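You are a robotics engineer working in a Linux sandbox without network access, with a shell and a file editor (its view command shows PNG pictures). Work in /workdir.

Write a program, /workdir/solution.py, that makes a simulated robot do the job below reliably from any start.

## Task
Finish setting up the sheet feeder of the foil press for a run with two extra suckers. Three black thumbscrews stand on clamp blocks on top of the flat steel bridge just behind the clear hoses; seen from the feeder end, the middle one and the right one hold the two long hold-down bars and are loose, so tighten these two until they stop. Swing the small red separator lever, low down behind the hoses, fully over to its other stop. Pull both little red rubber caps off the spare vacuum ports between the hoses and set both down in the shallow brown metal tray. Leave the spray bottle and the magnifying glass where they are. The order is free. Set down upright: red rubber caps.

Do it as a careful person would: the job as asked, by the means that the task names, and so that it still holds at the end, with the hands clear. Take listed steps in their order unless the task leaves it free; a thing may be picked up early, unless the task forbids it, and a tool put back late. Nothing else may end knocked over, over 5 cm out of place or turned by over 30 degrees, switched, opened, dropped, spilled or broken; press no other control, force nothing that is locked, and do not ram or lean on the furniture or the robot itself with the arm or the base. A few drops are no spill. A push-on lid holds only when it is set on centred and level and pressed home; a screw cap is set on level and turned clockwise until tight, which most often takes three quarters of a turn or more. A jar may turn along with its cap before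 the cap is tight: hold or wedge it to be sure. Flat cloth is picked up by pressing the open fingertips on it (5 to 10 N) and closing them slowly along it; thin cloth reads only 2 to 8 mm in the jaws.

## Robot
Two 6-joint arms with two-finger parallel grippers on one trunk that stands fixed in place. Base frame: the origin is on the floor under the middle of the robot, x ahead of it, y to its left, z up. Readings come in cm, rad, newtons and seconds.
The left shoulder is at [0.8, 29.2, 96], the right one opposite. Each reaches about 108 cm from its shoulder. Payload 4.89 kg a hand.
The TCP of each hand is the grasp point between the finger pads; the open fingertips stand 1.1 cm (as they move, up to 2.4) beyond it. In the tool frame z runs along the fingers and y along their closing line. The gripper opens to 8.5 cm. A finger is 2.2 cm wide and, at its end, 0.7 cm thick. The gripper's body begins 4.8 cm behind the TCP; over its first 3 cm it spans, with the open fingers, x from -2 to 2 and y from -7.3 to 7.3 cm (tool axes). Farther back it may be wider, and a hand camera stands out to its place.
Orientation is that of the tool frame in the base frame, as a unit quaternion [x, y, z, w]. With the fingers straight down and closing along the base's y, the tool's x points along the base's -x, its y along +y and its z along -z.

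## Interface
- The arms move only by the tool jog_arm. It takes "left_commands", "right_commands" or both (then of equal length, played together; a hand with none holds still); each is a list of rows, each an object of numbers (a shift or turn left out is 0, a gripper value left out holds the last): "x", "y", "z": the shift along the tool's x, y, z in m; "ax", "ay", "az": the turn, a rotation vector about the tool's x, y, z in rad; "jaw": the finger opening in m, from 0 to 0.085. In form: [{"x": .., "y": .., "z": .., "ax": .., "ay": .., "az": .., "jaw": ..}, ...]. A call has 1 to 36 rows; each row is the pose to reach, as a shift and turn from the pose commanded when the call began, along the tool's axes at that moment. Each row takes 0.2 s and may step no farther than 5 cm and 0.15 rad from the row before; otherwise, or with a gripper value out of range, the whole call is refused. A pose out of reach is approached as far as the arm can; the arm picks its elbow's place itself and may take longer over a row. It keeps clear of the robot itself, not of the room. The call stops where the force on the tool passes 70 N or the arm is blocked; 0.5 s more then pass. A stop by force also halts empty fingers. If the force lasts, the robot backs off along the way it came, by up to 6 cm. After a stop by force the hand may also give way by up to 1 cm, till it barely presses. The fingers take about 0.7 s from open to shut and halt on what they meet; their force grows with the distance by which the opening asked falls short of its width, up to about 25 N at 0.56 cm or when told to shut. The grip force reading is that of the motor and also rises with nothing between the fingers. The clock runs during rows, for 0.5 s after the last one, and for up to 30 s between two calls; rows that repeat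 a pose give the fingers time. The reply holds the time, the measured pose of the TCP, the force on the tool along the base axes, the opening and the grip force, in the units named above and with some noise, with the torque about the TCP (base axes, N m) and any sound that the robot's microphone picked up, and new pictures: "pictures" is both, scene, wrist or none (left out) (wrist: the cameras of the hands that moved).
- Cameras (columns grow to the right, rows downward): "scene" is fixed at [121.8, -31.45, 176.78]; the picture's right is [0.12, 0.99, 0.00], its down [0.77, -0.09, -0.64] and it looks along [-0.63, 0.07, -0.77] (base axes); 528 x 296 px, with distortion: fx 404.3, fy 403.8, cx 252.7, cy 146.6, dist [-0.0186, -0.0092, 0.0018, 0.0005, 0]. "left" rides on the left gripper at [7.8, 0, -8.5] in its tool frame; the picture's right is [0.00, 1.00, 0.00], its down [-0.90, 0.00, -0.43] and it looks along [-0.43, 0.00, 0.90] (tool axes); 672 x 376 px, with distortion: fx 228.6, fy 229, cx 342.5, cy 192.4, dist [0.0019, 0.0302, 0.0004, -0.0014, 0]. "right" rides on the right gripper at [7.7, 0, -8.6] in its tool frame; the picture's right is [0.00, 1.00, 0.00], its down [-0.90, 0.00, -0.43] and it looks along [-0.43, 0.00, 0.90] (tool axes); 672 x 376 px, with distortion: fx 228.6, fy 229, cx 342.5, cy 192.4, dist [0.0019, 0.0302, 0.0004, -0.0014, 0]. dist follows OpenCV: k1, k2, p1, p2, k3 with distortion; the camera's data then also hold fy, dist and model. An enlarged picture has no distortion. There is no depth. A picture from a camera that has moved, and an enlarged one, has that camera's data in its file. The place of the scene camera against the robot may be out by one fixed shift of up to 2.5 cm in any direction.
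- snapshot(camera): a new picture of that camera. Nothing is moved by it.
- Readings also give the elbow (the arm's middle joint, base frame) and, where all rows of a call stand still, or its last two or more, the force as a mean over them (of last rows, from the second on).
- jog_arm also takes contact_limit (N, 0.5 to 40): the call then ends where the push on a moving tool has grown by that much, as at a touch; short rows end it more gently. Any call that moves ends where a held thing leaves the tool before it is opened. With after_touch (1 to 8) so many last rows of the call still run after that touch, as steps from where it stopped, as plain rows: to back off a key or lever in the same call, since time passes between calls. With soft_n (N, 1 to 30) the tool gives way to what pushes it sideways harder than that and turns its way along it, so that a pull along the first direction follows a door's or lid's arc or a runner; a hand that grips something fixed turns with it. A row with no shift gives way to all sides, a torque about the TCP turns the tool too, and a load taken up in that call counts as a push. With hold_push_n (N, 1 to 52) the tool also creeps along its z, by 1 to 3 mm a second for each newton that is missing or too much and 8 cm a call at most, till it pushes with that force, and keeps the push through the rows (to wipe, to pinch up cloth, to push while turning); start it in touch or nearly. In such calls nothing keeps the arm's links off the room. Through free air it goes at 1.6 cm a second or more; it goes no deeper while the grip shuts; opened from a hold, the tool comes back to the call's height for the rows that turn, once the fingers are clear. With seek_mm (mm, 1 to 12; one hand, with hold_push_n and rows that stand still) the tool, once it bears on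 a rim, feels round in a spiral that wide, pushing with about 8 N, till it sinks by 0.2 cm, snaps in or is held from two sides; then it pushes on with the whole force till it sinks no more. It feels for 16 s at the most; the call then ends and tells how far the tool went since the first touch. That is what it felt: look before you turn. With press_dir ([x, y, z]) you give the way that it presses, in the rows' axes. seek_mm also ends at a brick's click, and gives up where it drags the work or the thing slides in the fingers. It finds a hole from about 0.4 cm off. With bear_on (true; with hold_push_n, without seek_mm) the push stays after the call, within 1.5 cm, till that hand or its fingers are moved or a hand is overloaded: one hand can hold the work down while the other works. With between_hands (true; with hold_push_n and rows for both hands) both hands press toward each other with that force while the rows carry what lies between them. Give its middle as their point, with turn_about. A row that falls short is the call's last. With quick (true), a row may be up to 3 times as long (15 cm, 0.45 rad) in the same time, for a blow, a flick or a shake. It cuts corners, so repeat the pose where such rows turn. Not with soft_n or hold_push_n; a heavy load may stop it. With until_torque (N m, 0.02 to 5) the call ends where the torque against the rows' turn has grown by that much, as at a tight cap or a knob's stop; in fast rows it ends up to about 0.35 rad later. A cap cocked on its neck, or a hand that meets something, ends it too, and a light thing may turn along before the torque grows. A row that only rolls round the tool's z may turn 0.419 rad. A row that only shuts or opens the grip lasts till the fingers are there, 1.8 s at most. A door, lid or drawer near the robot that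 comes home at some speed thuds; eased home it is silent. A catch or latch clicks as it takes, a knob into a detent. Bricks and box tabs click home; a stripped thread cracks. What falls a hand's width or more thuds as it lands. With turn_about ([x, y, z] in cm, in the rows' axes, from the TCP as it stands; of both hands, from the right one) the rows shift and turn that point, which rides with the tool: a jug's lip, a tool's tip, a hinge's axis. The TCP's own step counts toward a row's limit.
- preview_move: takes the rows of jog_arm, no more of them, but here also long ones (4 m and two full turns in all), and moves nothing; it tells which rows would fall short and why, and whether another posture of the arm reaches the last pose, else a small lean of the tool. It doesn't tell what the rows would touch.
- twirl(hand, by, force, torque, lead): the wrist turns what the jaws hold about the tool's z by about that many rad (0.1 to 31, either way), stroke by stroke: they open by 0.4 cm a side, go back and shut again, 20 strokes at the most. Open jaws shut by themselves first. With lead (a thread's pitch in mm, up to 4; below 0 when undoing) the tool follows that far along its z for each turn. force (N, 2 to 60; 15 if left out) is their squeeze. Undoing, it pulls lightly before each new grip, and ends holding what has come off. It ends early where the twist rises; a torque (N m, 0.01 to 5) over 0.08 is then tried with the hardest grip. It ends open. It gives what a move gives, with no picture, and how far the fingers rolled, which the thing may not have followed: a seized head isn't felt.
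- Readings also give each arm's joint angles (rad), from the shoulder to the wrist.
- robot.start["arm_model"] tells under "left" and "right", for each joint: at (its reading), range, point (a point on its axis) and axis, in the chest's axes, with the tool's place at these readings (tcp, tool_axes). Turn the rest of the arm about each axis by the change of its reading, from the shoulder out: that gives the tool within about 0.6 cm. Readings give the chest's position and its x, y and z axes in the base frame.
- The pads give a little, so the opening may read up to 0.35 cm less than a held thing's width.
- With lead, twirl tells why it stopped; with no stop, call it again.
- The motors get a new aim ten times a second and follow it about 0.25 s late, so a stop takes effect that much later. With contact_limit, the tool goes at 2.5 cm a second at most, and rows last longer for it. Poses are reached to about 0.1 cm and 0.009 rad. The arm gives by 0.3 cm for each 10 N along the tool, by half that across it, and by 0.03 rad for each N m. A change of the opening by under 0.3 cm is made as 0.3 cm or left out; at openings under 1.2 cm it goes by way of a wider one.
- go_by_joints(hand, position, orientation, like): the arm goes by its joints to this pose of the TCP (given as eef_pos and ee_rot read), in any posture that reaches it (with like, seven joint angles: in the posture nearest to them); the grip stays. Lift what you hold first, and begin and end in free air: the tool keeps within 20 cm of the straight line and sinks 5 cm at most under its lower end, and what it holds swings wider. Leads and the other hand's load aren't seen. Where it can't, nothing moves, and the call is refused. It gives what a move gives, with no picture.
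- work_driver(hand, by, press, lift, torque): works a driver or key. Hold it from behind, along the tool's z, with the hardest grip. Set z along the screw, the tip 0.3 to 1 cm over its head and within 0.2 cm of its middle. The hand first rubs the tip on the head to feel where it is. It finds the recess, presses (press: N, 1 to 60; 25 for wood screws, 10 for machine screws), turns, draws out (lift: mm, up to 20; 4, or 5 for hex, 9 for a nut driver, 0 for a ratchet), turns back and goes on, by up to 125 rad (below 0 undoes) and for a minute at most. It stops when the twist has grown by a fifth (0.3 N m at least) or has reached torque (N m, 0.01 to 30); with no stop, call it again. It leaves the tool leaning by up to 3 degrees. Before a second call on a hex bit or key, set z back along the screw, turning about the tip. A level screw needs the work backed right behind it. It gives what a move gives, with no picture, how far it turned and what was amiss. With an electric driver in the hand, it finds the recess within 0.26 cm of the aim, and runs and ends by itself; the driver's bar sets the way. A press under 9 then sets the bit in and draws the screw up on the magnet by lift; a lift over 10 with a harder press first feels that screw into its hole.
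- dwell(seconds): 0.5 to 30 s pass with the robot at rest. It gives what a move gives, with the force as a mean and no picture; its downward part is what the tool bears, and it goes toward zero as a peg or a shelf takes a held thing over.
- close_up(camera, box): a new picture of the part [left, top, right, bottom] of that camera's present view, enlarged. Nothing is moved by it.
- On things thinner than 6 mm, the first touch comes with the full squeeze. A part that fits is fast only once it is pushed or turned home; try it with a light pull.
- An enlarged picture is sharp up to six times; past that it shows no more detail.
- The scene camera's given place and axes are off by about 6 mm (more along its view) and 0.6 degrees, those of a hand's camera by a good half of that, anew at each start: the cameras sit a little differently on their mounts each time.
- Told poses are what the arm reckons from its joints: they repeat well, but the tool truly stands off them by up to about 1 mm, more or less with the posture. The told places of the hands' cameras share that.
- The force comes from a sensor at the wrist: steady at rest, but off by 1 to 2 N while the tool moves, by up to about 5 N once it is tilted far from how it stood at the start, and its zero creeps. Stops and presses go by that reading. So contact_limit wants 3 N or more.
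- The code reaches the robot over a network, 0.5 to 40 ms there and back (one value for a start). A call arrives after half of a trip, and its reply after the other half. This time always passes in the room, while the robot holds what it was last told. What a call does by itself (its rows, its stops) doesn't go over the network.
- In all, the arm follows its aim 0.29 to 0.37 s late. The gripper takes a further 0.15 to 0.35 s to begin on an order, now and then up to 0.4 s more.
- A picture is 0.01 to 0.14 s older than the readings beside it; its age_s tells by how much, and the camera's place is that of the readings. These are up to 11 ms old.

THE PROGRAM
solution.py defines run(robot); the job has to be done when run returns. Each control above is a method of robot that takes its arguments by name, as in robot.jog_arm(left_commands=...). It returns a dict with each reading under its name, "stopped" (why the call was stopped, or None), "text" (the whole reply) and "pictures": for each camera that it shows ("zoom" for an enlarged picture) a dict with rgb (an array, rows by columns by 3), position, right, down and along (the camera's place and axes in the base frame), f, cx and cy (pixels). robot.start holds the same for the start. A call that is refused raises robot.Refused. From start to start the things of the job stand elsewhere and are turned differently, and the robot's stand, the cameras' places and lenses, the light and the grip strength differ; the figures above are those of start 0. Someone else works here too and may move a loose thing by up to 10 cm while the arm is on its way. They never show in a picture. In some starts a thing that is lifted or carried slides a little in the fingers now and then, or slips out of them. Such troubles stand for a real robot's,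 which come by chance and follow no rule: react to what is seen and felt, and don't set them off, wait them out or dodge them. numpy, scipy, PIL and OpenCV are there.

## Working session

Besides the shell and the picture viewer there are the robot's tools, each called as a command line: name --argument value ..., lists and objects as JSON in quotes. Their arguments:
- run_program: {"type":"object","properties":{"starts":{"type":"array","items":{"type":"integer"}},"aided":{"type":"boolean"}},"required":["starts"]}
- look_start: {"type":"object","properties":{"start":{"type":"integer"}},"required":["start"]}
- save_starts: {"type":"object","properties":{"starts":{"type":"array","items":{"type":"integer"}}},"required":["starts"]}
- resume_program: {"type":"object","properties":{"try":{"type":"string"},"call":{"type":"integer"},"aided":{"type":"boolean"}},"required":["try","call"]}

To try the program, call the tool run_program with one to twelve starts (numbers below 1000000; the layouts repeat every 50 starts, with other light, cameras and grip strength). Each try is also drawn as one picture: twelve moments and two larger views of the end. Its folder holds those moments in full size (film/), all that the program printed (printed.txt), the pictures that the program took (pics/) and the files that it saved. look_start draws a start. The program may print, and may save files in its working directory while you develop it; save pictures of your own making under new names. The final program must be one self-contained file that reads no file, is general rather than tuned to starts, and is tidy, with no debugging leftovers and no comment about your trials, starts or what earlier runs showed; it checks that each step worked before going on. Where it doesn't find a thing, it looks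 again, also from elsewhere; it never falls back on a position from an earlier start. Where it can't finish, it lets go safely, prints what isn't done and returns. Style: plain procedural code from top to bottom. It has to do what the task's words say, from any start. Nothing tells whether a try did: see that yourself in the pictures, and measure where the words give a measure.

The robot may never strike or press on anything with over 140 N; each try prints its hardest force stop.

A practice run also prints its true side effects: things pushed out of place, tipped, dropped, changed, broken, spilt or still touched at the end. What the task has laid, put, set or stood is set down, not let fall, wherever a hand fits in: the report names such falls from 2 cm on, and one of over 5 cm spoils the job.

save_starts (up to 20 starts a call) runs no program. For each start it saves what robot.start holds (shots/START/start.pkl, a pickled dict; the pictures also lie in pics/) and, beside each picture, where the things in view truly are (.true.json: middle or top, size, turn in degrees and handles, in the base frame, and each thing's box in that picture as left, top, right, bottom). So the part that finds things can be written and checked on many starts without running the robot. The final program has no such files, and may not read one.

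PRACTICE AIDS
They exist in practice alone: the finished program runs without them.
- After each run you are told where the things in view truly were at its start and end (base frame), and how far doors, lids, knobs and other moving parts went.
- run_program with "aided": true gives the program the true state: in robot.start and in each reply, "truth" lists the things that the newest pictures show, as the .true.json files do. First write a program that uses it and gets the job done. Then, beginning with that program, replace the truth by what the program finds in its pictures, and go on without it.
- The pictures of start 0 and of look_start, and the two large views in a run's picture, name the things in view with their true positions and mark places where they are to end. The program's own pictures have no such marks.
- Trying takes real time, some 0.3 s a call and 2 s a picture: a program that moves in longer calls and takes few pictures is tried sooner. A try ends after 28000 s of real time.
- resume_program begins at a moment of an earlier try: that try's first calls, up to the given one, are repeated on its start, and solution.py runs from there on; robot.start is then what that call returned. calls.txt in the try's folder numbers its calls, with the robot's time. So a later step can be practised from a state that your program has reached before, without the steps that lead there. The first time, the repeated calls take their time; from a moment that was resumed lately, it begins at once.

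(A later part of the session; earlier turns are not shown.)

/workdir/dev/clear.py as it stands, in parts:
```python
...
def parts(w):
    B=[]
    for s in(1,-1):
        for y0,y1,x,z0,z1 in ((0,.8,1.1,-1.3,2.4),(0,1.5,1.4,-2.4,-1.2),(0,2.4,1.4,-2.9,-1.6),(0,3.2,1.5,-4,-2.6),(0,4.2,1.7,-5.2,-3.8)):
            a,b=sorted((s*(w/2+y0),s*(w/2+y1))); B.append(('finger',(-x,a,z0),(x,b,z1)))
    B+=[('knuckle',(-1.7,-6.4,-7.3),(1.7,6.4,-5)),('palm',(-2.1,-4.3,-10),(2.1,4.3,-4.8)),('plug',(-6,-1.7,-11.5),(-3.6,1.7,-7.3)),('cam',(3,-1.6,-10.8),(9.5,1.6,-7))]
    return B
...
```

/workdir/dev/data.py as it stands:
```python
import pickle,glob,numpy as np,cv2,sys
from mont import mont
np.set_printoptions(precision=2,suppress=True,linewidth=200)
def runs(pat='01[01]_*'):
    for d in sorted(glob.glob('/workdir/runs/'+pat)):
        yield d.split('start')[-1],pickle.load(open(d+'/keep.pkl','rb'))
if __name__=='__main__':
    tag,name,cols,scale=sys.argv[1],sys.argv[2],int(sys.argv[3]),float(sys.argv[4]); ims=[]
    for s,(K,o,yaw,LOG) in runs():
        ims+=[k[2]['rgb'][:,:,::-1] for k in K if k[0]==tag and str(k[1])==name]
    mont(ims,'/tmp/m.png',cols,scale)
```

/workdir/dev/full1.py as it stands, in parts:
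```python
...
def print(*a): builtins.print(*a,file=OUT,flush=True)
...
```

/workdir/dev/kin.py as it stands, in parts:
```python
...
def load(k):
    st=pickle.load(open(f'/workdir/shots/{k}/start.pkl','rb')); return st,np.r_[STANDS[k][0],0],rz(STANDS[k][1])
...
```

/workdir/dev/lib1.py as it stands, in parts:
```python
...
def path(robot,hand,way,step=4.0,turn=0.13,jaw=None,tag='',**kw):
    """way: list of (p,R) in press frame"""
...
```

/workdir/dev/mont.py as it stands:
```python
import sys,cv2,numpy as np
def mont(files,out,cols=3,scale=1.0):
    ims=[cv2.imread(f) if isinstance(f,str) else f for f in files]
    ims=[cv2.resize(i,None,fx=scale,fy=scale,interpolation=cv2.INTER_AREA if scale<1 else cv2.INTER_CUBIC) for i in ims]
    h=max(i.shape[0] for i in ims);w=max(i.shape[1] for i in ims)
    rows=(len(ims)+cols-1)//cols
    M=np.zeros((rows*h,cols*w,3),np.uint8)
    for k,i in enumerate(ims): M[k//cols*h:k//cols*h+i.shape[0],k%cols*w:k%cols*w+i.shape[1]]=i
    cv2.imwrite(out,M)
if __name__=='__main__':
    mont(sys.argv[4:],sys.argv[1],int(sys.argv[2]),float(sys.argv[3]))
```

View /tmp/m.png

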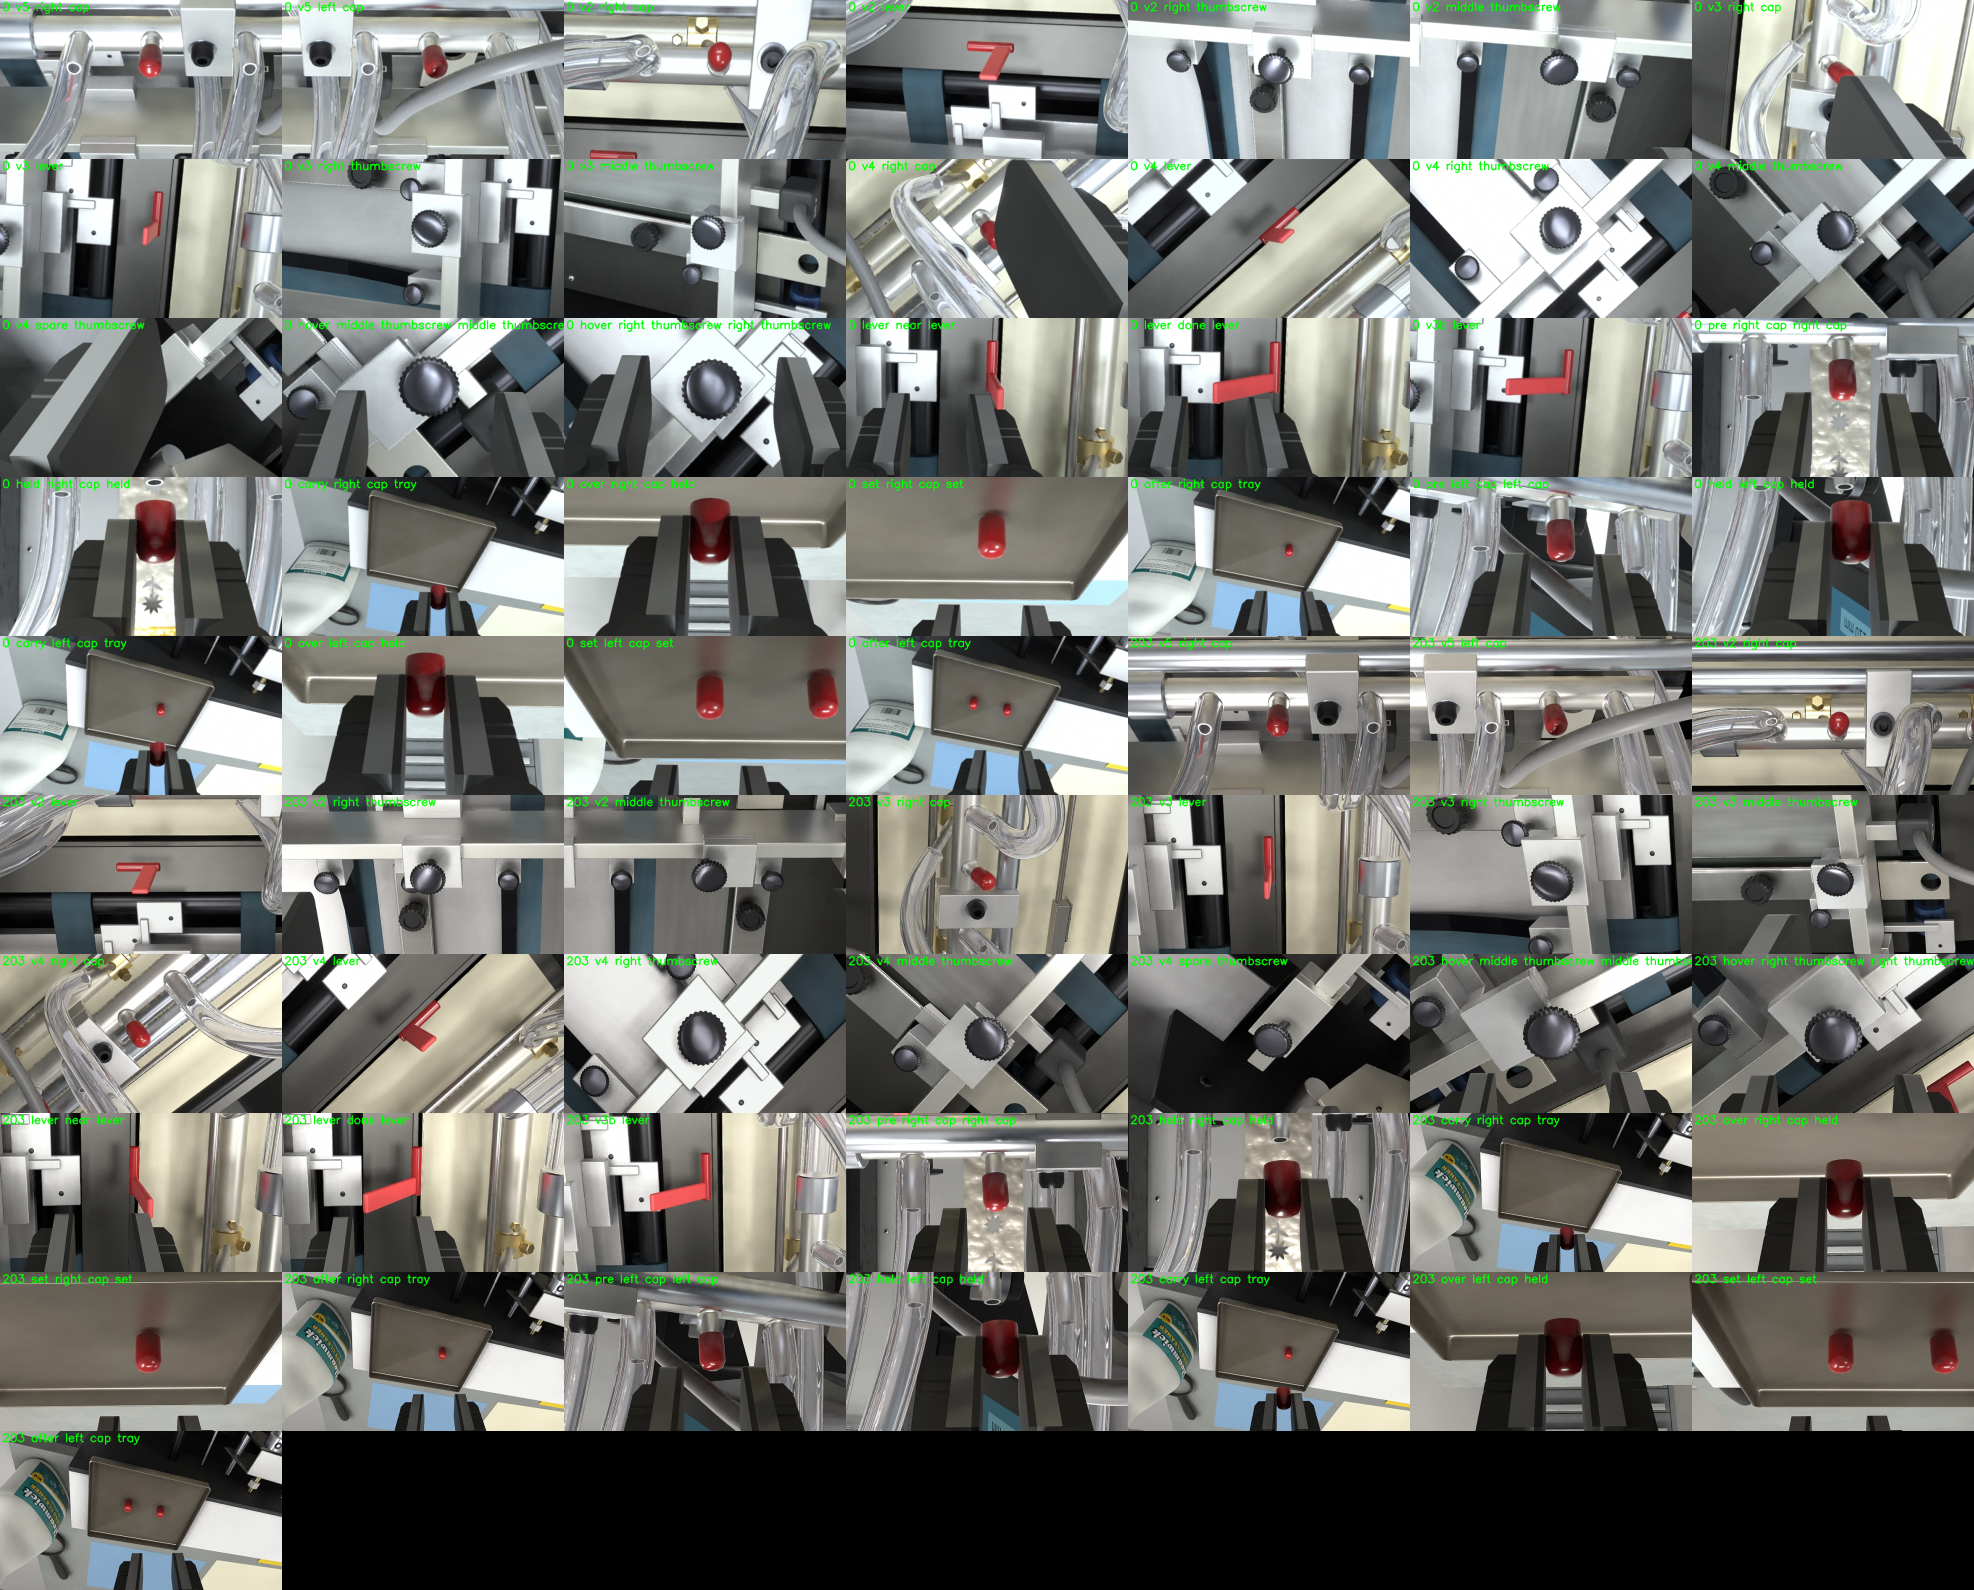

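```bash
cd /workdir/dev; cat > p3.py <<'EOF'
from data import *
from scipy.spatial.transform import Rotation
from scipy.optimize import least_squares
LAYOUT = {
    'right thumbscrew': (0.0, 0.0, 97.15),
    'middle thumbscrew': (0.0, 10.5, 97.1),
    'lever': (-8.6, -0.7, 91.1),
    'right cap': (-15.6, 4.75, 98.2),
    'left cap': (-15.6, 11.9, 98.2),
}
job={}
def turn(axis, degrees):
    return Rotation.from_euler(axis, degrees, degrees=True).as_matrix()
def to_press(point):
    return (np.asarray(point, float) - job['origin']) @ job['axes']
def lens(picture):
    axes = np.column_stack([picture['right'], picture['down'], picture['along']])
    return to_press(picture['position'] + axes @ job['mount'][:3]), job['axes'].T @ axes @ Rotation.from_rotvec(job['mount'][3:]).as_matrix()
def project(picture, points):
    place, axes = lens(picture)
    x, y, z = np.moveaxis((np.asarray(points, float) - place) @ axes, -1, 0)
    x, y = x / np.maximum(z, 0.01), y / np.maximum(z, 0.01)
    k1, k2, p1, p2, k3 = picture.get('dist', np.zeros(5))
    r = x * x + y * y
    gain = 1 + k1 * r + k2 * r ** 2 + k3 * r ** 3
    u = picture['cx'] + picture['f'] * (x * gain + 2 * p1 * x * y + p2 * (r + 2 * x * x))
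    v = picture['cy'] + picture.get('fy', picture['f']) * (y * gain + p1 * (r + 2 * y * y) + 2 * p2 * x * y)
    return np.stack([u, v], -1)
def turned(profile):
    around = np.linspace(0, 2 * np.pi, 36, endpoint=False)
    return np.array([(radius * np.cos(a), radius * np.sin(a), height) for radius, height in profile for a in around])
CAP=turned([(.5,-.72),(.5,.3),(.44,.52),(.3,.66),(.1,.72)])
KNOB=turned([(1.08,-.75),(1.08,-.1)])
BLADE=np.array([(x,y,z) for x in(-.15,.15) for y in(-.55,.55) for z in(0,4.7)])
HUB=turned([(.27,-.55),(.27,2.1)])@turn('x',90).T
def bodies(name,swing=0):
    if 'cap' in name: return [CAP@turn('y',-21).T]
    if 'lever' in name: return [BLADE@turn('y',swing).T,HUB]
    return [KNOB]
def redness(rgb):
    rgb=rgb.astype(np.float32)
    return np.clip(((rgb[...,0]-rgb[...,1:].max(2))/(rgb[...,0]+12)-0.15)/0.2,0,1)
def slopes(image,blur):
    image=cv2.GaussianBlur(image,(0,0),blur)
    return np.dstack([cv2.Sobel(image,cv2.CV_32F,1,0),cv2.Sobel(image,cv2.CV_32F,0,1)])*(blur*2.5/8)
def match_outline(picture,point,shapes,red,reach):
    scale=picture['f']/((point-lens(picture)[0])@lens(picture)[1][:,2])
    blur=0.06*scale
    shade=redness(picture['rgb']) if red else -np.log(picture['rgb'].astype(np.float32).mean(2)+8)
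    edges=slopes(shade,blur); edges/=np.linalg.norm(edges,axis=2,keepdims=True)+0.25
    centre=project(picture,point)
    outlines=[project(picture,point+s) for s in shapes]
    low=np.floor(np.vstack(outlines).min(0)-3*blur); size=np.ceil(np.vstack(outlines).max(0)+3*blur-low).astype(int)
    mask=np.zeros(size[::-1],np.uint8)
    for o in outlines: cv2.fillConvexPoly(mask,cv2.convexHull(np.int32((o-low)*16)),255,cv2.LINE_8,4)
    normals=slopes(mask/np.float32(255),blur/2)
    pad=int(size.max()//2)
    score=cv2.matchTemplate(np.pad(edges,((pad,pad),(pad,pad),(0,0))),normals,cv2.TM_CCORR)/np.linalg.norm(normals,axis=2).sum()
    v,u=np.indices(score.shape); du,dv=u-pad-low[0],v-pad-low[1]
    score[np.hypot(du,dv)>reach*scale]=-1
    best=np.unravel_index(np.argmax(score),score.shape); shift=np.array([du[best],dv[best]])
    s2=score.copy(); s2[np.hypot(du-shift[0],dv-shift[1])<0.5*scale]=-1
    return score[best],centre+shift,shift/scale,s2.max(),[o+shift for o in outlines]
if __name__=='__main__':
    ims=[];T={}
    for s,(K,o,yaw,LOG) in runs():
        job.update(origin=o,axes=turn('z',yaw),mount=np.zeros(6))
        for tag,name,pic,pose,truth,w in K:
            if name not in LAYOUT: continue
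            sc,uv,sh,s2,out=match_outline(pic,np.array(LAYOUT[name]),bodies(name,40*(tag in('lever done','v3b'))),'thumb' not in name,2.5)
            T.setdefault((tag,name),[]).append(f'{sc:.2f}/{s2:.2f} {np.hypot(*sh):.1f}')
            if s in sys.argv[1].split(','):
                im=np.ascontiguousarray(pic['rgb'][:,:,::-1])
                for q in out: cv2.polylines(im,[cv2.convexHull(np.int32(q*16))],True,(0,255,0),1,cv2.LINE_AA,4)
                c=np.vstack(out).mean(0); ims.append(cv2.getRectSubPix(im,(240,240),tuple(map(float,c))))
    for k,v in T.items(): print(f'{k[0][:10]:10s} {k[1][:9]:9s}',*v,sep='|')
    mont(ims,'/tmp/m.png',8)
EOF
time python p3.py 0,203
```

```text
Traceback (most recent call last):
  File "/workdir/dev/p3.py", line 70, in <module>
    sc,uv,sh,s2,out=match_outline(pic,np.array(LAYOUT[name]),bodies(name,40*(tag in('lever done','v3b'))),'thumb' not in name,2.5)
                    ~~~~~~~~~~~~~^^^^^^^^^^^^^^^^^^^^^^^^^^^^^^^^^^^^^^^^^^^^^^^^^^^^^^^^^^^^^^^^^^^^^^^^^^^^^^^^^^^^^^^^^^^^^^^^^
  File "/workdir/dev/p3.py", line 58, in match_outline
    score=cv2.matchTemplate(np.pad(edges,((pad,pad),(pad,pad),(0,0))),normals,cv2.TM_CCORR)/np.linalg.norm(normals,axis=2).sum()
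          ~~~~~~~~~~~~~~~~~^^^^^^^^^^^^^^^^^^^^^^^^^^^^^^^^^^^^^^^^^^^^^^^^^^^^^^^^^^^^^^^^
cv2.error: OpenCV(4.12.0) /io/opencv/modules/imgproc/src/templmatch.cpp:1168: error: (-215:Assertion failed) (depth == CV_8U || depth == CV_32F) && type == _templ.type() && _img.dims() <= 2 in function 'matchTemplate'


real	0m1.224s
user	0m1.070s
sys	0m0.277s
```

View /tmp/m.png

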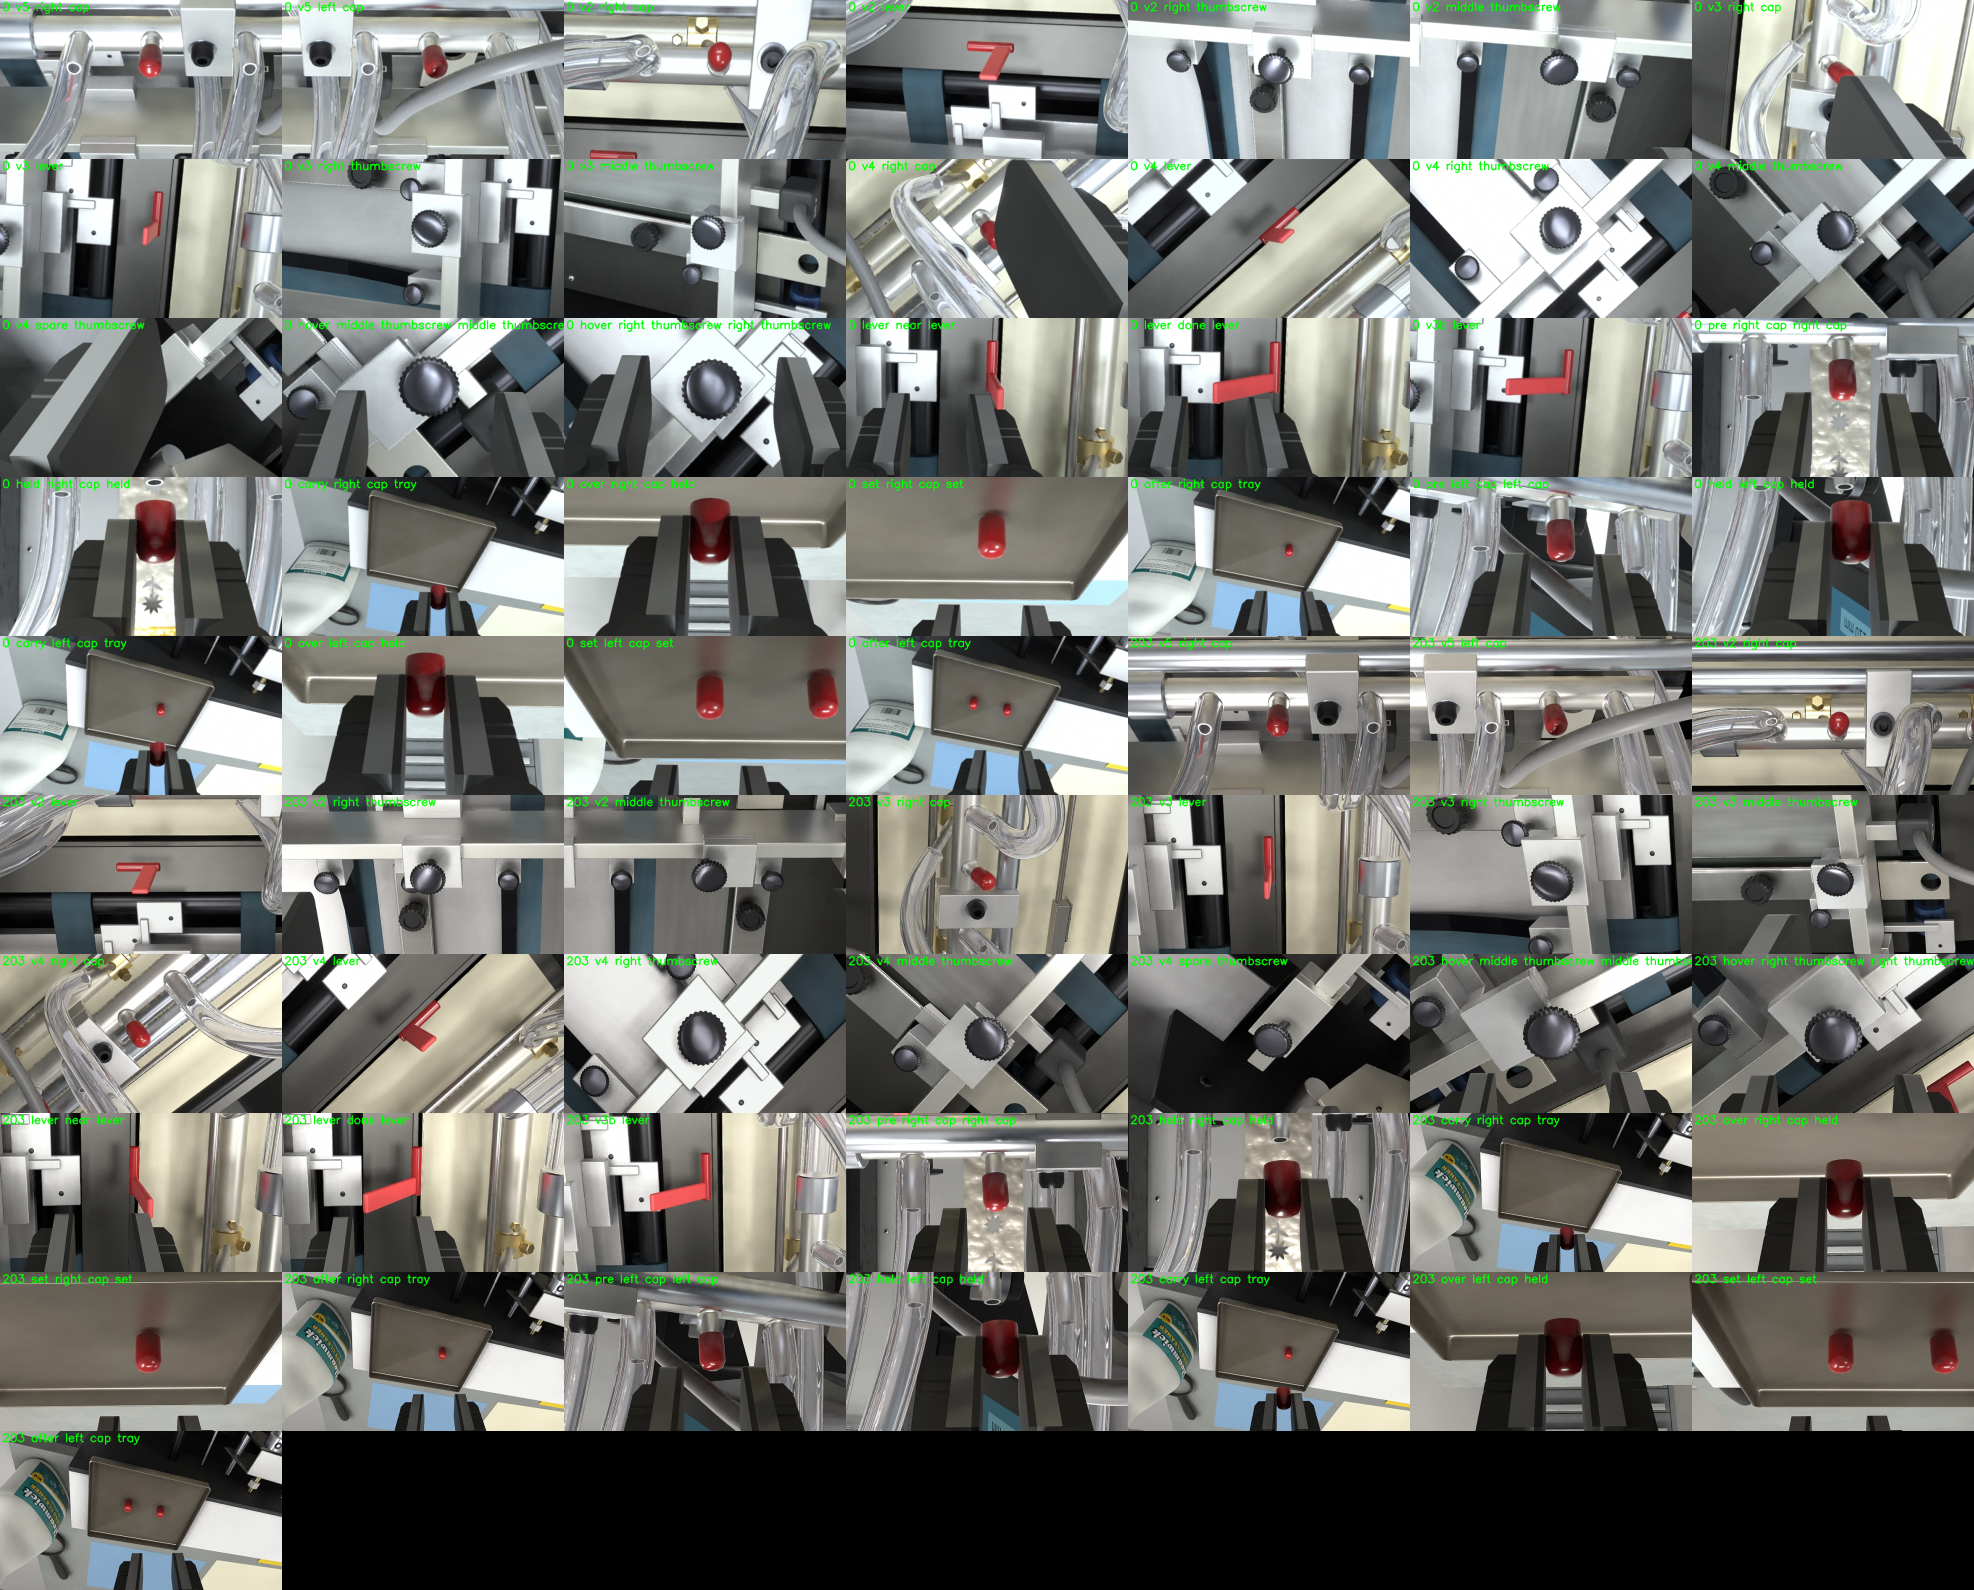

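```bash
cd /workdir/dev; sed -i 's/\*(blur\*2.5\/8)/*np.float32(blur*2.5\/8)/' p3.py; time python p3.py 0,203
```

```text
v5         right cap|0.63/0.27 0.9|0.57/0.25 0.3|0.70/0.25 0.3|0.59/0.26 0.8|0.60/0.25 0.4|0.67/0.24 0.4|0.60/0.27 0.6|0.64/0.24 0.2|0.68/0.25 0.1|0.68/0.24 0.4
v5         left cap |0.66/0.25 0.9|0.61/0.23 0.0|0.70/0.23 0.2|0.63/0.23 0.6|0.66/0.23 0.2|0.69/0.24 0.5|0.66/0.23 0.5|0.66/0.23 0.1|0.72/0.24 0.2|0.69/0.23 0.4
v2         right cap|0.74/0.12 1.1|0.65/0.12 0.2|0.74/0.13 0.2|0.67/0.13 0.7|0.68/0.13 0.4|0.72/0.12 0.4|0.70/0.12 0.6|0.67/0.13 0.2|0.73/0.12 0.3|0.71/0.13 0.5
v2         lever    |0.62/0.28 1.1|0.62/0.31 0.2|0.66/0.30 0.3|0.61/0.32 0.8|0.62/0.31 0.4|0.63/0.31 0.5|0.62/0.32 0.5|0.63/0.31 0.3|0.64/0.30 0.3|0.65/0.30 0.4
v2         right thu|0.48/0.41 0.5|0.54/0.43 0.2|0.49/0.39 0.4|0.54/0.44 0.8|0.56/0.23 0.5|0.57/0.43 0.4|0.56/0.45 0.4|0.55/0.42 0.2|0.47/0.39 0.1|0.46/0.38 0.7
v2         middle th|0.64/0.19 0.6|0.54/0.21 0.1|0.61/0.21 0.2|0.59/0.19 0.8|0.60/0.21 0.3|0.60/0.26 0.5|0.61/0.21 0.5|0.57/0.23 0.2|0.60/0.24 0.2|0.58/0.21 0.6
v3         right cap|0.46/0.23 0.5|0.68/0.25 0.3|0.73/0.26 0.2|0.70/0.25 0.4|0.71/0.25 0.3|0.71/0.24 0.4|0.72/0.25 0.2|0.70/0.24 0.2|0.74/0.26 0.4|0.73/0.26 0.5
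v3         lever    |0.68/0.42 0.8|0.73/0.54 0.2|0.69/0.44 0.2|0.72/0.54 0.5|0.73/0.55 0.3|0.72/0.52 0.3|0.73/0.54 0.3|0.73/0.53 0.3|0.68/0.43 0.6|0.70/0.43 0.4
v3         right thu|0.68/0.30 0.6|0.63/0.23 0.0|0.70/0.23 0.4|0.61/0.31 0.6|0.67/0.29 0.5|0.66/0.24 0.2|0.67/0.31 0.2|0.66/0.21 0.1|0.71/0.17 0.3|0.65/0.23 0.5
v3         middle th|0.66/0.19 0.3|0.59/0.17 0.2|0.67/0.23 0.5|0.58/0.23 0.7|0.66/0.15 0.4|0.63/0.18 0.2|0.64/0.22 0.2|0.62/0.21 0.2|0.67/0.20 0.2|0.63/0.19 0.6
v4         right cap|0.40/0.19 0.3|0.68/0.27 0.5|0.37/0.20 0.3|0.67/0.27 0.2|0.70/0.27 0.2|0.71/0.27 0.6|0.70/0.27 0.1|0.69/0.27 0.3|0.53/0.31 0.5|0.43/0.24 0.4
v4         lever    |0.62/0.38 0.7|0.57/0.34 0.3|0.62/0.37 0.3|0.62/0.37 0.2|0.62/0.36 0.3|0.60/0.36 0.5|0.62/0.38 0.2|0.60/0.36 0.3|0.60/0.38 0.7|0.61/0.37 0.3
v4         right thu|0.75/0.14 0.8|0.79/0.21 0.1|0.80/0.23 0.2|0.80/0.17 0.3|0.81/0.18 0.3|0.82/0.24 0.4|0.81/0.18 0.2|0.81/0.21 0.2|0.76/0.18 0.6|0.76/0.21 0.3
v4         middle th|0.73/0.42 0.5|0.61/0.34 0.1|0.70/0.42 0.4|0.58/0.28 0.4|0.65/0.30 0.3|0.66/0.33 0.3|0.66/0.30 0.0|0.67/0.31 0.1|0.70/0.42 0.3|0.69/0.43 0.3
hover midd middle th|0.45/0.37 0.4|0.51/0.22 0.2|0.45/0.28 0.4|0.41/0.21 0.4|0.47/0.21 0.2|0.54/0.23 0.3|0.48/0.21 0.2|0.51/0.23 0.0|0.44/0.28 0.5|0.44/0.29 0.4
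hover righ right thu|0.72/0.22 0.4|0.43/0.25 0.2|0.74/0.22 0.3|0.36/0.24 0.4|0.37/0.25 0.3|0.46/0.21 0.4|0.45/0.22 0.2|0.45/0.23 0.2|0.63/0.27 0.4|0.71/0.22 0.3
lever near lever    |0.66/0.43 0.7|0.54/0.39 0.3|0.66/0.42 0.1|0.55/0.38 0.5|0.61/0.39 0.1|0.55/0.39 0.5|0.55/0.39 0.3|0.59/0.41 0.2|0.61/0.38 0.5|0.62/0.40 0.4
lever done lever    |0.66/0.29 0.7|0.60/0.25 0.4|0.65/0.28 0.1|0.56/0.23 0.5|0.61/0.25 0.2|0.61/0.25 0.4|0.61/0.25 0.3|0.62/0.26 0.2|0.64/0.29 0.5|0.63/0.28 0.4
v3b        lever    |0.66/0.29 0.8|0.60/0.24 0.1|0.66/0.28 0.2|0.59/0.25 0.5|0.61/0.24 0.4|0.63/0.25 0.3|0.64/0.26 0.3|0.63/0.25 0.2|0.66/0.28 0.5|0.65/0.27 0.5
pre right  right cap|0.72/0.30 0.7|0.63/0.26 0.4|0.74/0.29 0.2|0.64/0.27 0.7|0.65/0.27 0.3|0.70/0.28 0.5|0.67/0.29 0.6|0.69/0.28 0.2|0.73/0.29 0.1|0.71/0.28 0.3
pre left c left cap |0.74/0.30 0.6|0.66/0.30 0.3|0.74/0.32 0.2|0.67/0.30 0.6|0.69/0.30 0.2|0.71/0.31 0.5|0.71/0.30 0.5|0.71/0.30 0.2|0.74/0.30 0.1|0.72/0.32 0.2
real	0m38.280s
user	0m35.913s
sys	0m2.459s
```

View /tmp/m.png

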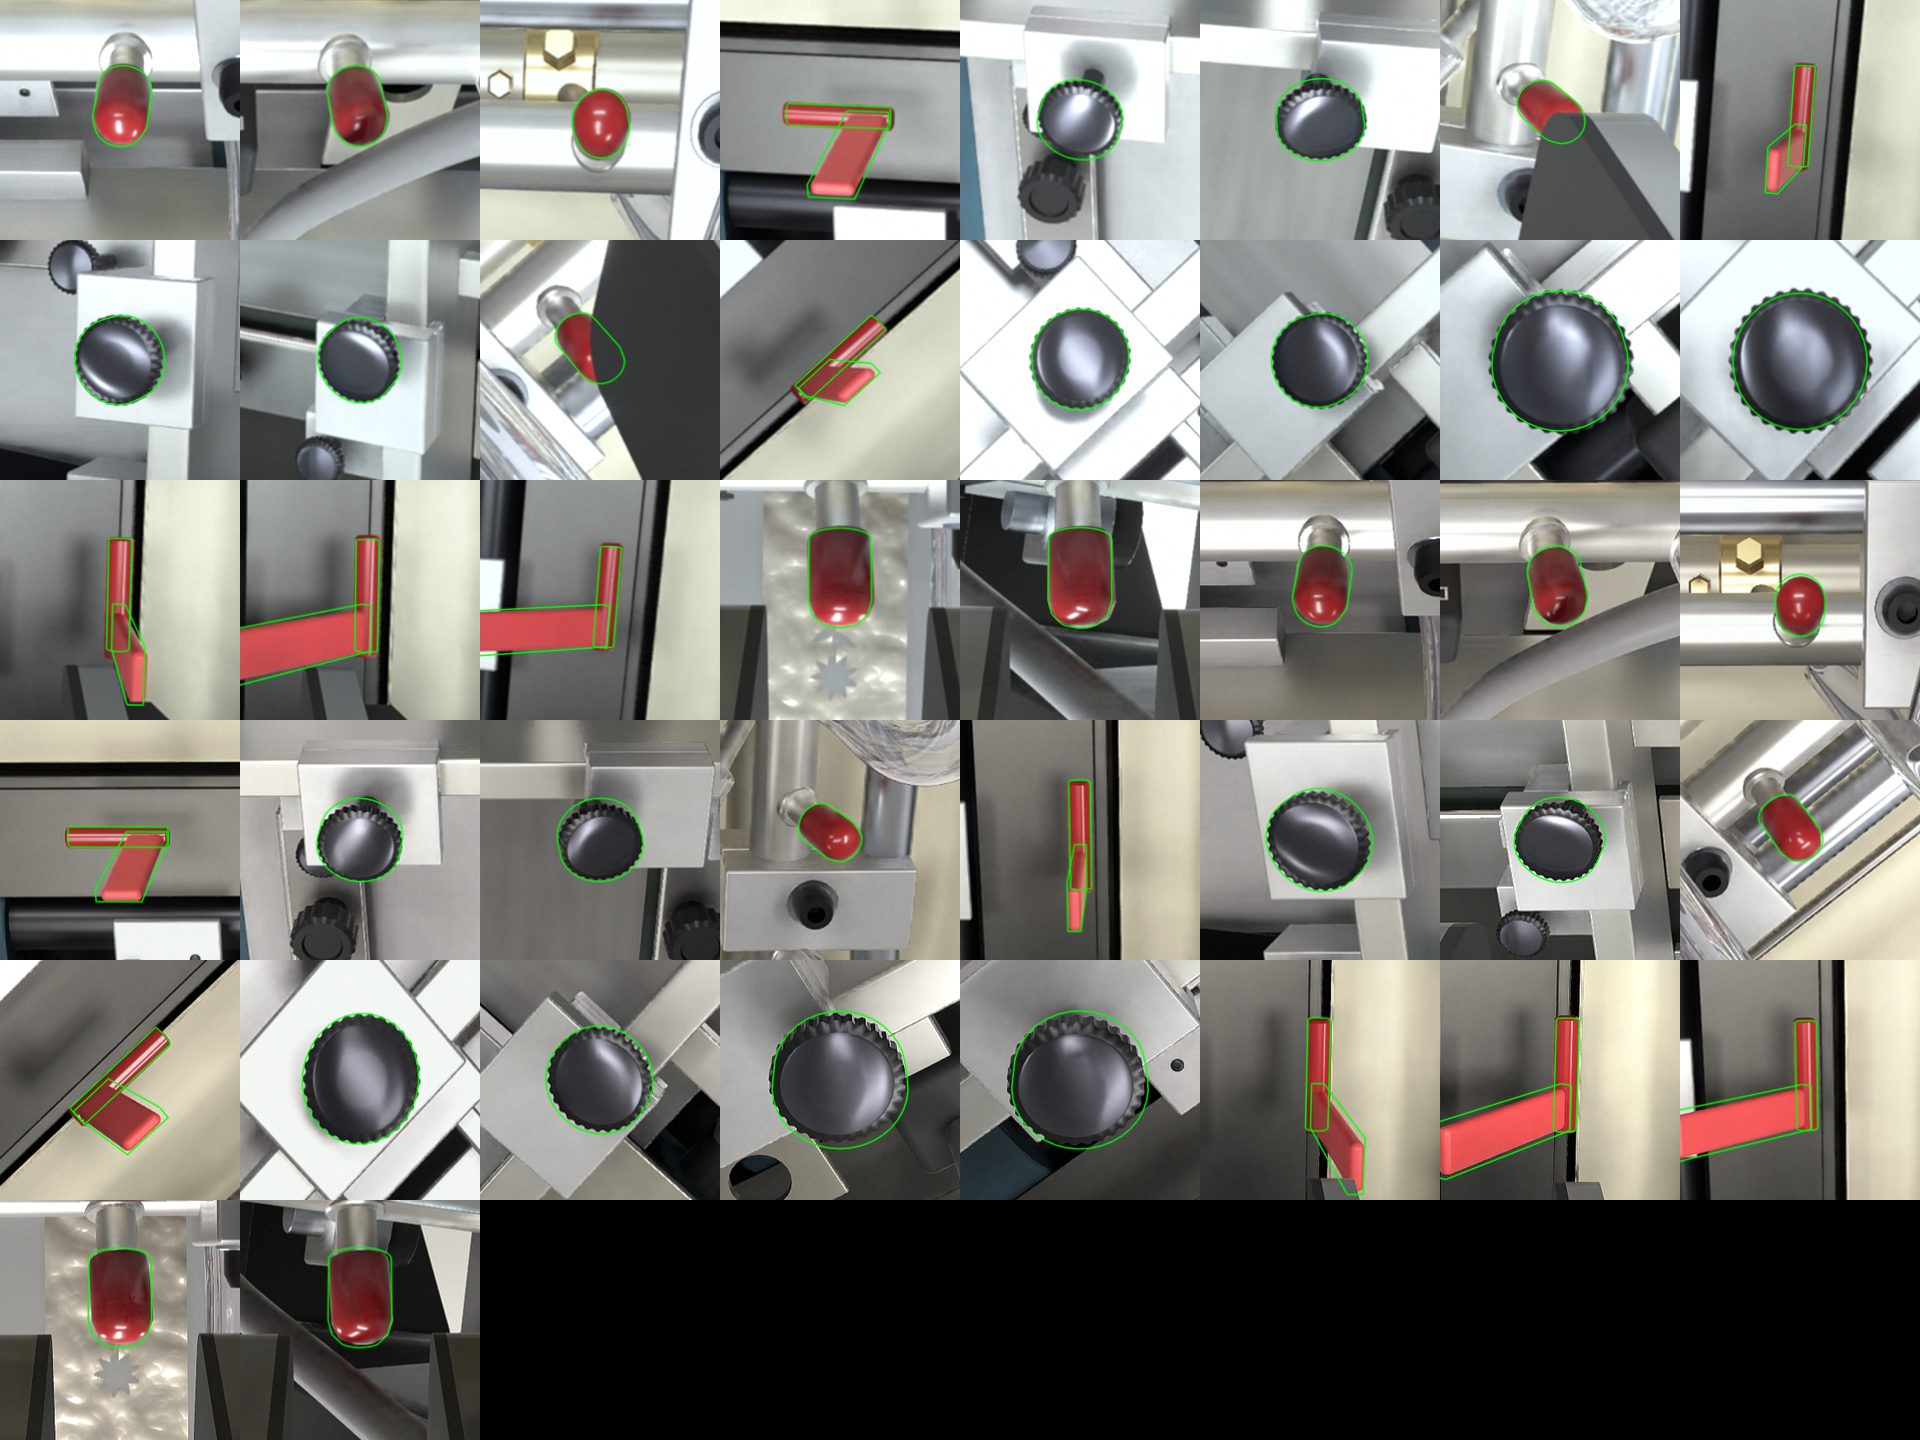

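```bash
cd /workdir/dev; sed -i 's/^KNOB=.*/KNOB=turned([(1.08,-.62),(1.08,-.2)])/; s/^BLADE=.*/BLADE=np.array([(x,y,z) for x in(-.13,.13) for y in(-.46,.46) for z in(0,4.6)])/; s/^HUB=.*/HUB=turned([(.26,-.6),(.26,2.17)])@turn("x",90).T/' p3.py
cat > p4.py <<'EOF'
from p3 import *
import os
if not os.path.exists('/tmp/sight.pkl'):
    S={}
    for s,(K,o,yaw,LOG) in runs():
        job.update(origin=o,axes=turn('z',yaw),mount=np.zeros(6)); L=[]
        for tag,name,pic,pose,truth,w in K:
            if name not in LAYOUT: continue
            sc,uv,sh,s2,out=match_outline(pic,np.array(LAYOUT[name]),bodies(name,40*(tag in('lever done','v3b'))),'thumb' not in name,1.5)
            L.append((tag,name,{k:v for k,v in pic.items() if k!='rgb'},uv,sc))
        tr={t['name']:t for k in K[:11] if k[4] for t in k[4]}
        S[s]=(L,o,yaw,tr)
    pickle.dump(S,open('/tmp/sight.pkl','wb'))
S=pickle.load(open('/tmp/sight.pkl','rb'))
names=list(LAYOUT)
def miss(parts,L):
    out=[]
    for tag,name,pic,uv,sc in L:
        out.append((project(pic,parts[name])-uv)*np.linalg.norm(parts[name]-lens(pic)[0])/pic['f'])
    return np.array(out)
def adjust(L,o,yaw,sp=0.1):
    def errors(v):
        job.update(origin=o+v[:3],axes=turn('z',yaw+v[3]),mount=v[4:10])
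        job['parts']={n:LAYOUT[n]+v[10+3*i:13+3*i] for i,n in enumerate(names)}
        return np.r_[miss(job['parts'],L).ravel()/0.06,v/np.r_[5,5,.5,5,[.4]*3,[.007]*3,[sp]*15]]
    r=least_squares(errors,np.zeros(25),loss='soft_l1',f_scale=1.5,x_scale=np.r_[[1]*7,[.02]*3,[1]*15]); errors(r.x); return r.x
RES={};OFF=[]
for s,(L,o,yaw,tr) in S.items():
    first=[l for l in L if l[0] in('v5','v2','v3','v4')]; rest=[l for l in L if l not in first] if 0 else L[len(first):]
    v=adjust(first,o,yaw); m=miss(job['parts'],rest)
    v2=adjust(L,o,yaw); m2=miss(job['parts'],L); OFF.append(v2[10:])
    for l,e in zip(L,m2): RES.setdefault(l[:2],[]).append(e)
    print(s,yaw,v[:4],v[4:7],np.degrees(v[7:10]),'pred',np.hypot(*m.T),'chg',(v2-v)[:7])
for k,e in RES.items(): print(k,np.mean(e,0),np.std(e,0))
print(np.mean(OFF,0).reshape(-1,3),np.std(OFF,0).reshape(-1,3))
EOF
time python p4.py
```

```text
0 0 [-0.08  0.06  0.03 -0.14] [-0.2   0.46  0.69] [-0.2  -0.05 -0.59] pred [0.01 0.02 0.06 0.08 0.02 0.09 0.1 ] chg [ 0.02 -0.01 -0.04  0.03 -0.    0.06  0.03]
54 45 [0.1  0.15 0.06 0.02] [-0.13  0.19 -0.53] [-0.05  0.1   0.1 ] pred [0.09 0.11 0.16 0.18 0.02 0.08 0.11] chg [-0.   -0.02  0.06 -0.04  0.04  0.13 -0.08]
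109 0 [-0.08  0.1   0.09  0.18] [ 0.06 -0.05  0.37] [0.05 0.42 0.01] pred [0.1  0.09 0.07 0.06 0.04 0.02 0.07] chg [ 0.   -0.01 -0.    0.09 -0.1  -0.01 -0.01]
156 45 [-0.18  0.24  0.19  0.23] [-0.5   0.18 -0.5 ] [-0.16  0.01  0.31] pred [0.15 0.21 0.08 0.05 0.04 0.01 0.08] chg [ 0.01 -0.05 -0.   -0.16 -0.03 -0.04  0.03]
203 45 [-0.02  0.24  0.07  0.23] [-0.27 -0.05 -0.2 ] [0.17 0.37 0.32] pred [0.07 0.13 0.09 0.07 0.07 0.04 0.09] chg [ 0.01 -0.04  0.01 -0.18  0.02  0.04 -0.03]
267 45 [-0.15 -0.01  0.05  0.06] [ 0.3   0.22 -0.32] [-0.17  0.1   0.22] pred [0.13 0.3  0.11 0.09 0.06 0.1  0.12] chg [-0.01 -0.    0.02  0.02  0.1  -0.01  0.04]
321 45 [-0.12  0.14  0.17 -0.26] [-0.32  0.15 -0.01] [-0.16  0.04  0.15] pred [0.23 0.15 0.01 0.04 0.03 0.02 0.05] chg [-0.   -0.01 -0.   -0.01 -0.02 -0.1   0.02]
388 45 [0.05 0.13 0.1  0.14] [-0.05  0.09 -0.19] [-0.21 -0.12 -0.08] pred [0.12 0.28 0.03 0.01 0.07 0.04 0.09] chg [-0.01 -0.01 -0.   -0.03  0.02 -0.04  0.05]
419 0 [-0.06 -0.16  0.19  0.04] [-0.32  0.09  0.3 ] [-0.06  0.15 -0.06] pred [0.07 0.07 0.04 0.04 0.02 0.03 0.07] chg [ 0.01 -0.01 -0.06 -0.03 -0.04 -0.08  0.06]
58 0 [ 0.15  0.12  0.02 -0.07] [-0.1  -0.21  0.31] [ 0.22  0.05 -0.23] pred [0.09 0.06 0.04 0.08 0.03 0.06 0.09] chg [ 0.01  0.01 -0.01  0.13 -0.01  0.03 -0.03]
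('v5', 'right cap') [-0.02 -0.03] [0.02 0.01]
('v5', 'left cap') [-0.01 -0.  ] [0.01 0.01]
('v2', 'right cap') [-0.01  0.04] [0.01 0.01]
('v2', 'lever') [-0.04  0.01] [0.02 0.01]
('v2', 'right thumbscrew') [ 0.01 -0.04] [0.01 0.01]
('v2', 'middle thumbscrew') [ 0.01 -0.03] [0.01 0.01]
('v3', 'right cap') [0.   0.01] [0.02 0.01]
('v3', 'lever') [-0.  0.] [0.01 0.01]
('v3', 'right thumbscrew') [ 0.01 -0.01] [0.01 0.02]
('v3', 'middle thumbscrew') [0.   0.01] [0.01 0.01]
('v4', 'right cap') [0.03 0.02] [0.01 0.01]
('v4', 'lever') [0.02 0.01] [0.02 0.02]
('v4', 'right thumbscrew') [-0. -0.] [0.03 0.01]
('v4', 'middle thumbscrew') [ 0.02 -0.01] [0.01 0.01]
('hover middle thumbscrew', 'middle thumbscrew') [-0.02 -0.05] [0.01 0.02]
('hover right thumbscrew', 'right thumbscrew') [-0.02 -0.06] [0.03 0.05]
('lever near', 'lever') [0.   0.02] [0.02 0.02]
('lever done', 'lever') [0.   0.02] [0.01 0.02]
('v3b', 'lever') [-0.02  0.01] [0.02 0.02]
('pre right cap', 'right cap') [0.02 0.02] [0.01 0.01]
('pre left cap', 'left cap') [0.01 0.03] [0.01 0.01]
[[-0.01  0.01  0.21]
 [-0.02  0.01  0.12]
 [-0.02 -0.01 -0.08]
 [ 0.04  0.02 -0.09]
 [ 0.02 -0.03 -0.07]] [[0.02 0.01 0.04]
 [0.01 0.01 0.03]
 [0.02 0.02 0.02]
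 [0.01 0.   0.01]
 [0.01 0.01 0.01]]
real	0m47.036s
user	0m46.143s
sys	0m1.072s
```

```bash
cd /workdir/dev; cat > p5.py <<'EOF'
from p3 import *
ims=[]
for s,(K,o,yaw,LOG) in runs():
    job.update(origin=o,axes=turn('z',yaw),mount=np.zeros(6))
    for tg in ('v0','after left cap'):
        pic=[k[2] for k in K if k[0]==tg and k[1] is None][0]
        X,Y=np.meshgrid(np.arange(-12,-48,-.1),np.arange(-6,-36,-.1),indexing='ij')
        uv=project(pic,np.dstack([X,Y,0*X+100.4])).astype(np.float32); im=cv2.remap(pic['rgb'][:,:,::-1],uv[...,0],uv[...,1],cv2.INTER_LINEAR)
        ims.append(im)
    print(s,[ (t.get('size'),to_press(t['top']) if 'top' in t else None,t.get('yaw',0)-yaw) for k in K[:3] for t in k[4] if t['name']=='shallow parts tray'][:1])
mont(ims,'/tmp/m.png',6)
EOF
python p5.py
```

```text
0 [([10.0, 11.6], array([-30.6, -21.5,  99.4]), -90.0)]
54 [([10.0, 11.6], array([-30.62, -21.57,  99.4 ]), -90.0)]
109 [([10.0, 11.6], array([-30.6, -21.5,  99.4]), -90.0)]
156 [([10.0, 11.6], array([-30.62, -21.43,  99.4 ]), -90.0)]
203 [([10.0, 11.6], array([-30.55, -21.5 ,  99.4 ]), -90.0)]
267 [([10.0, 11.6], array([-30.55, -21.5 ,  99.4 ]), -90.0)]
321 [([10.0, 11.6], array([-30.62, -21.43,  99.4 ]), -90.0)]
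388 [([10.0, 11.6], array([-30.62, -21.43,  99.4 ]), -90.0)]
419 [([10.0, 11.6], array([-30.6, -21.5,  99.4]), -90.0)]
58 [([10.0, 11.6], array([-30.6, -21.5,  99.4]), -90.0)]
```

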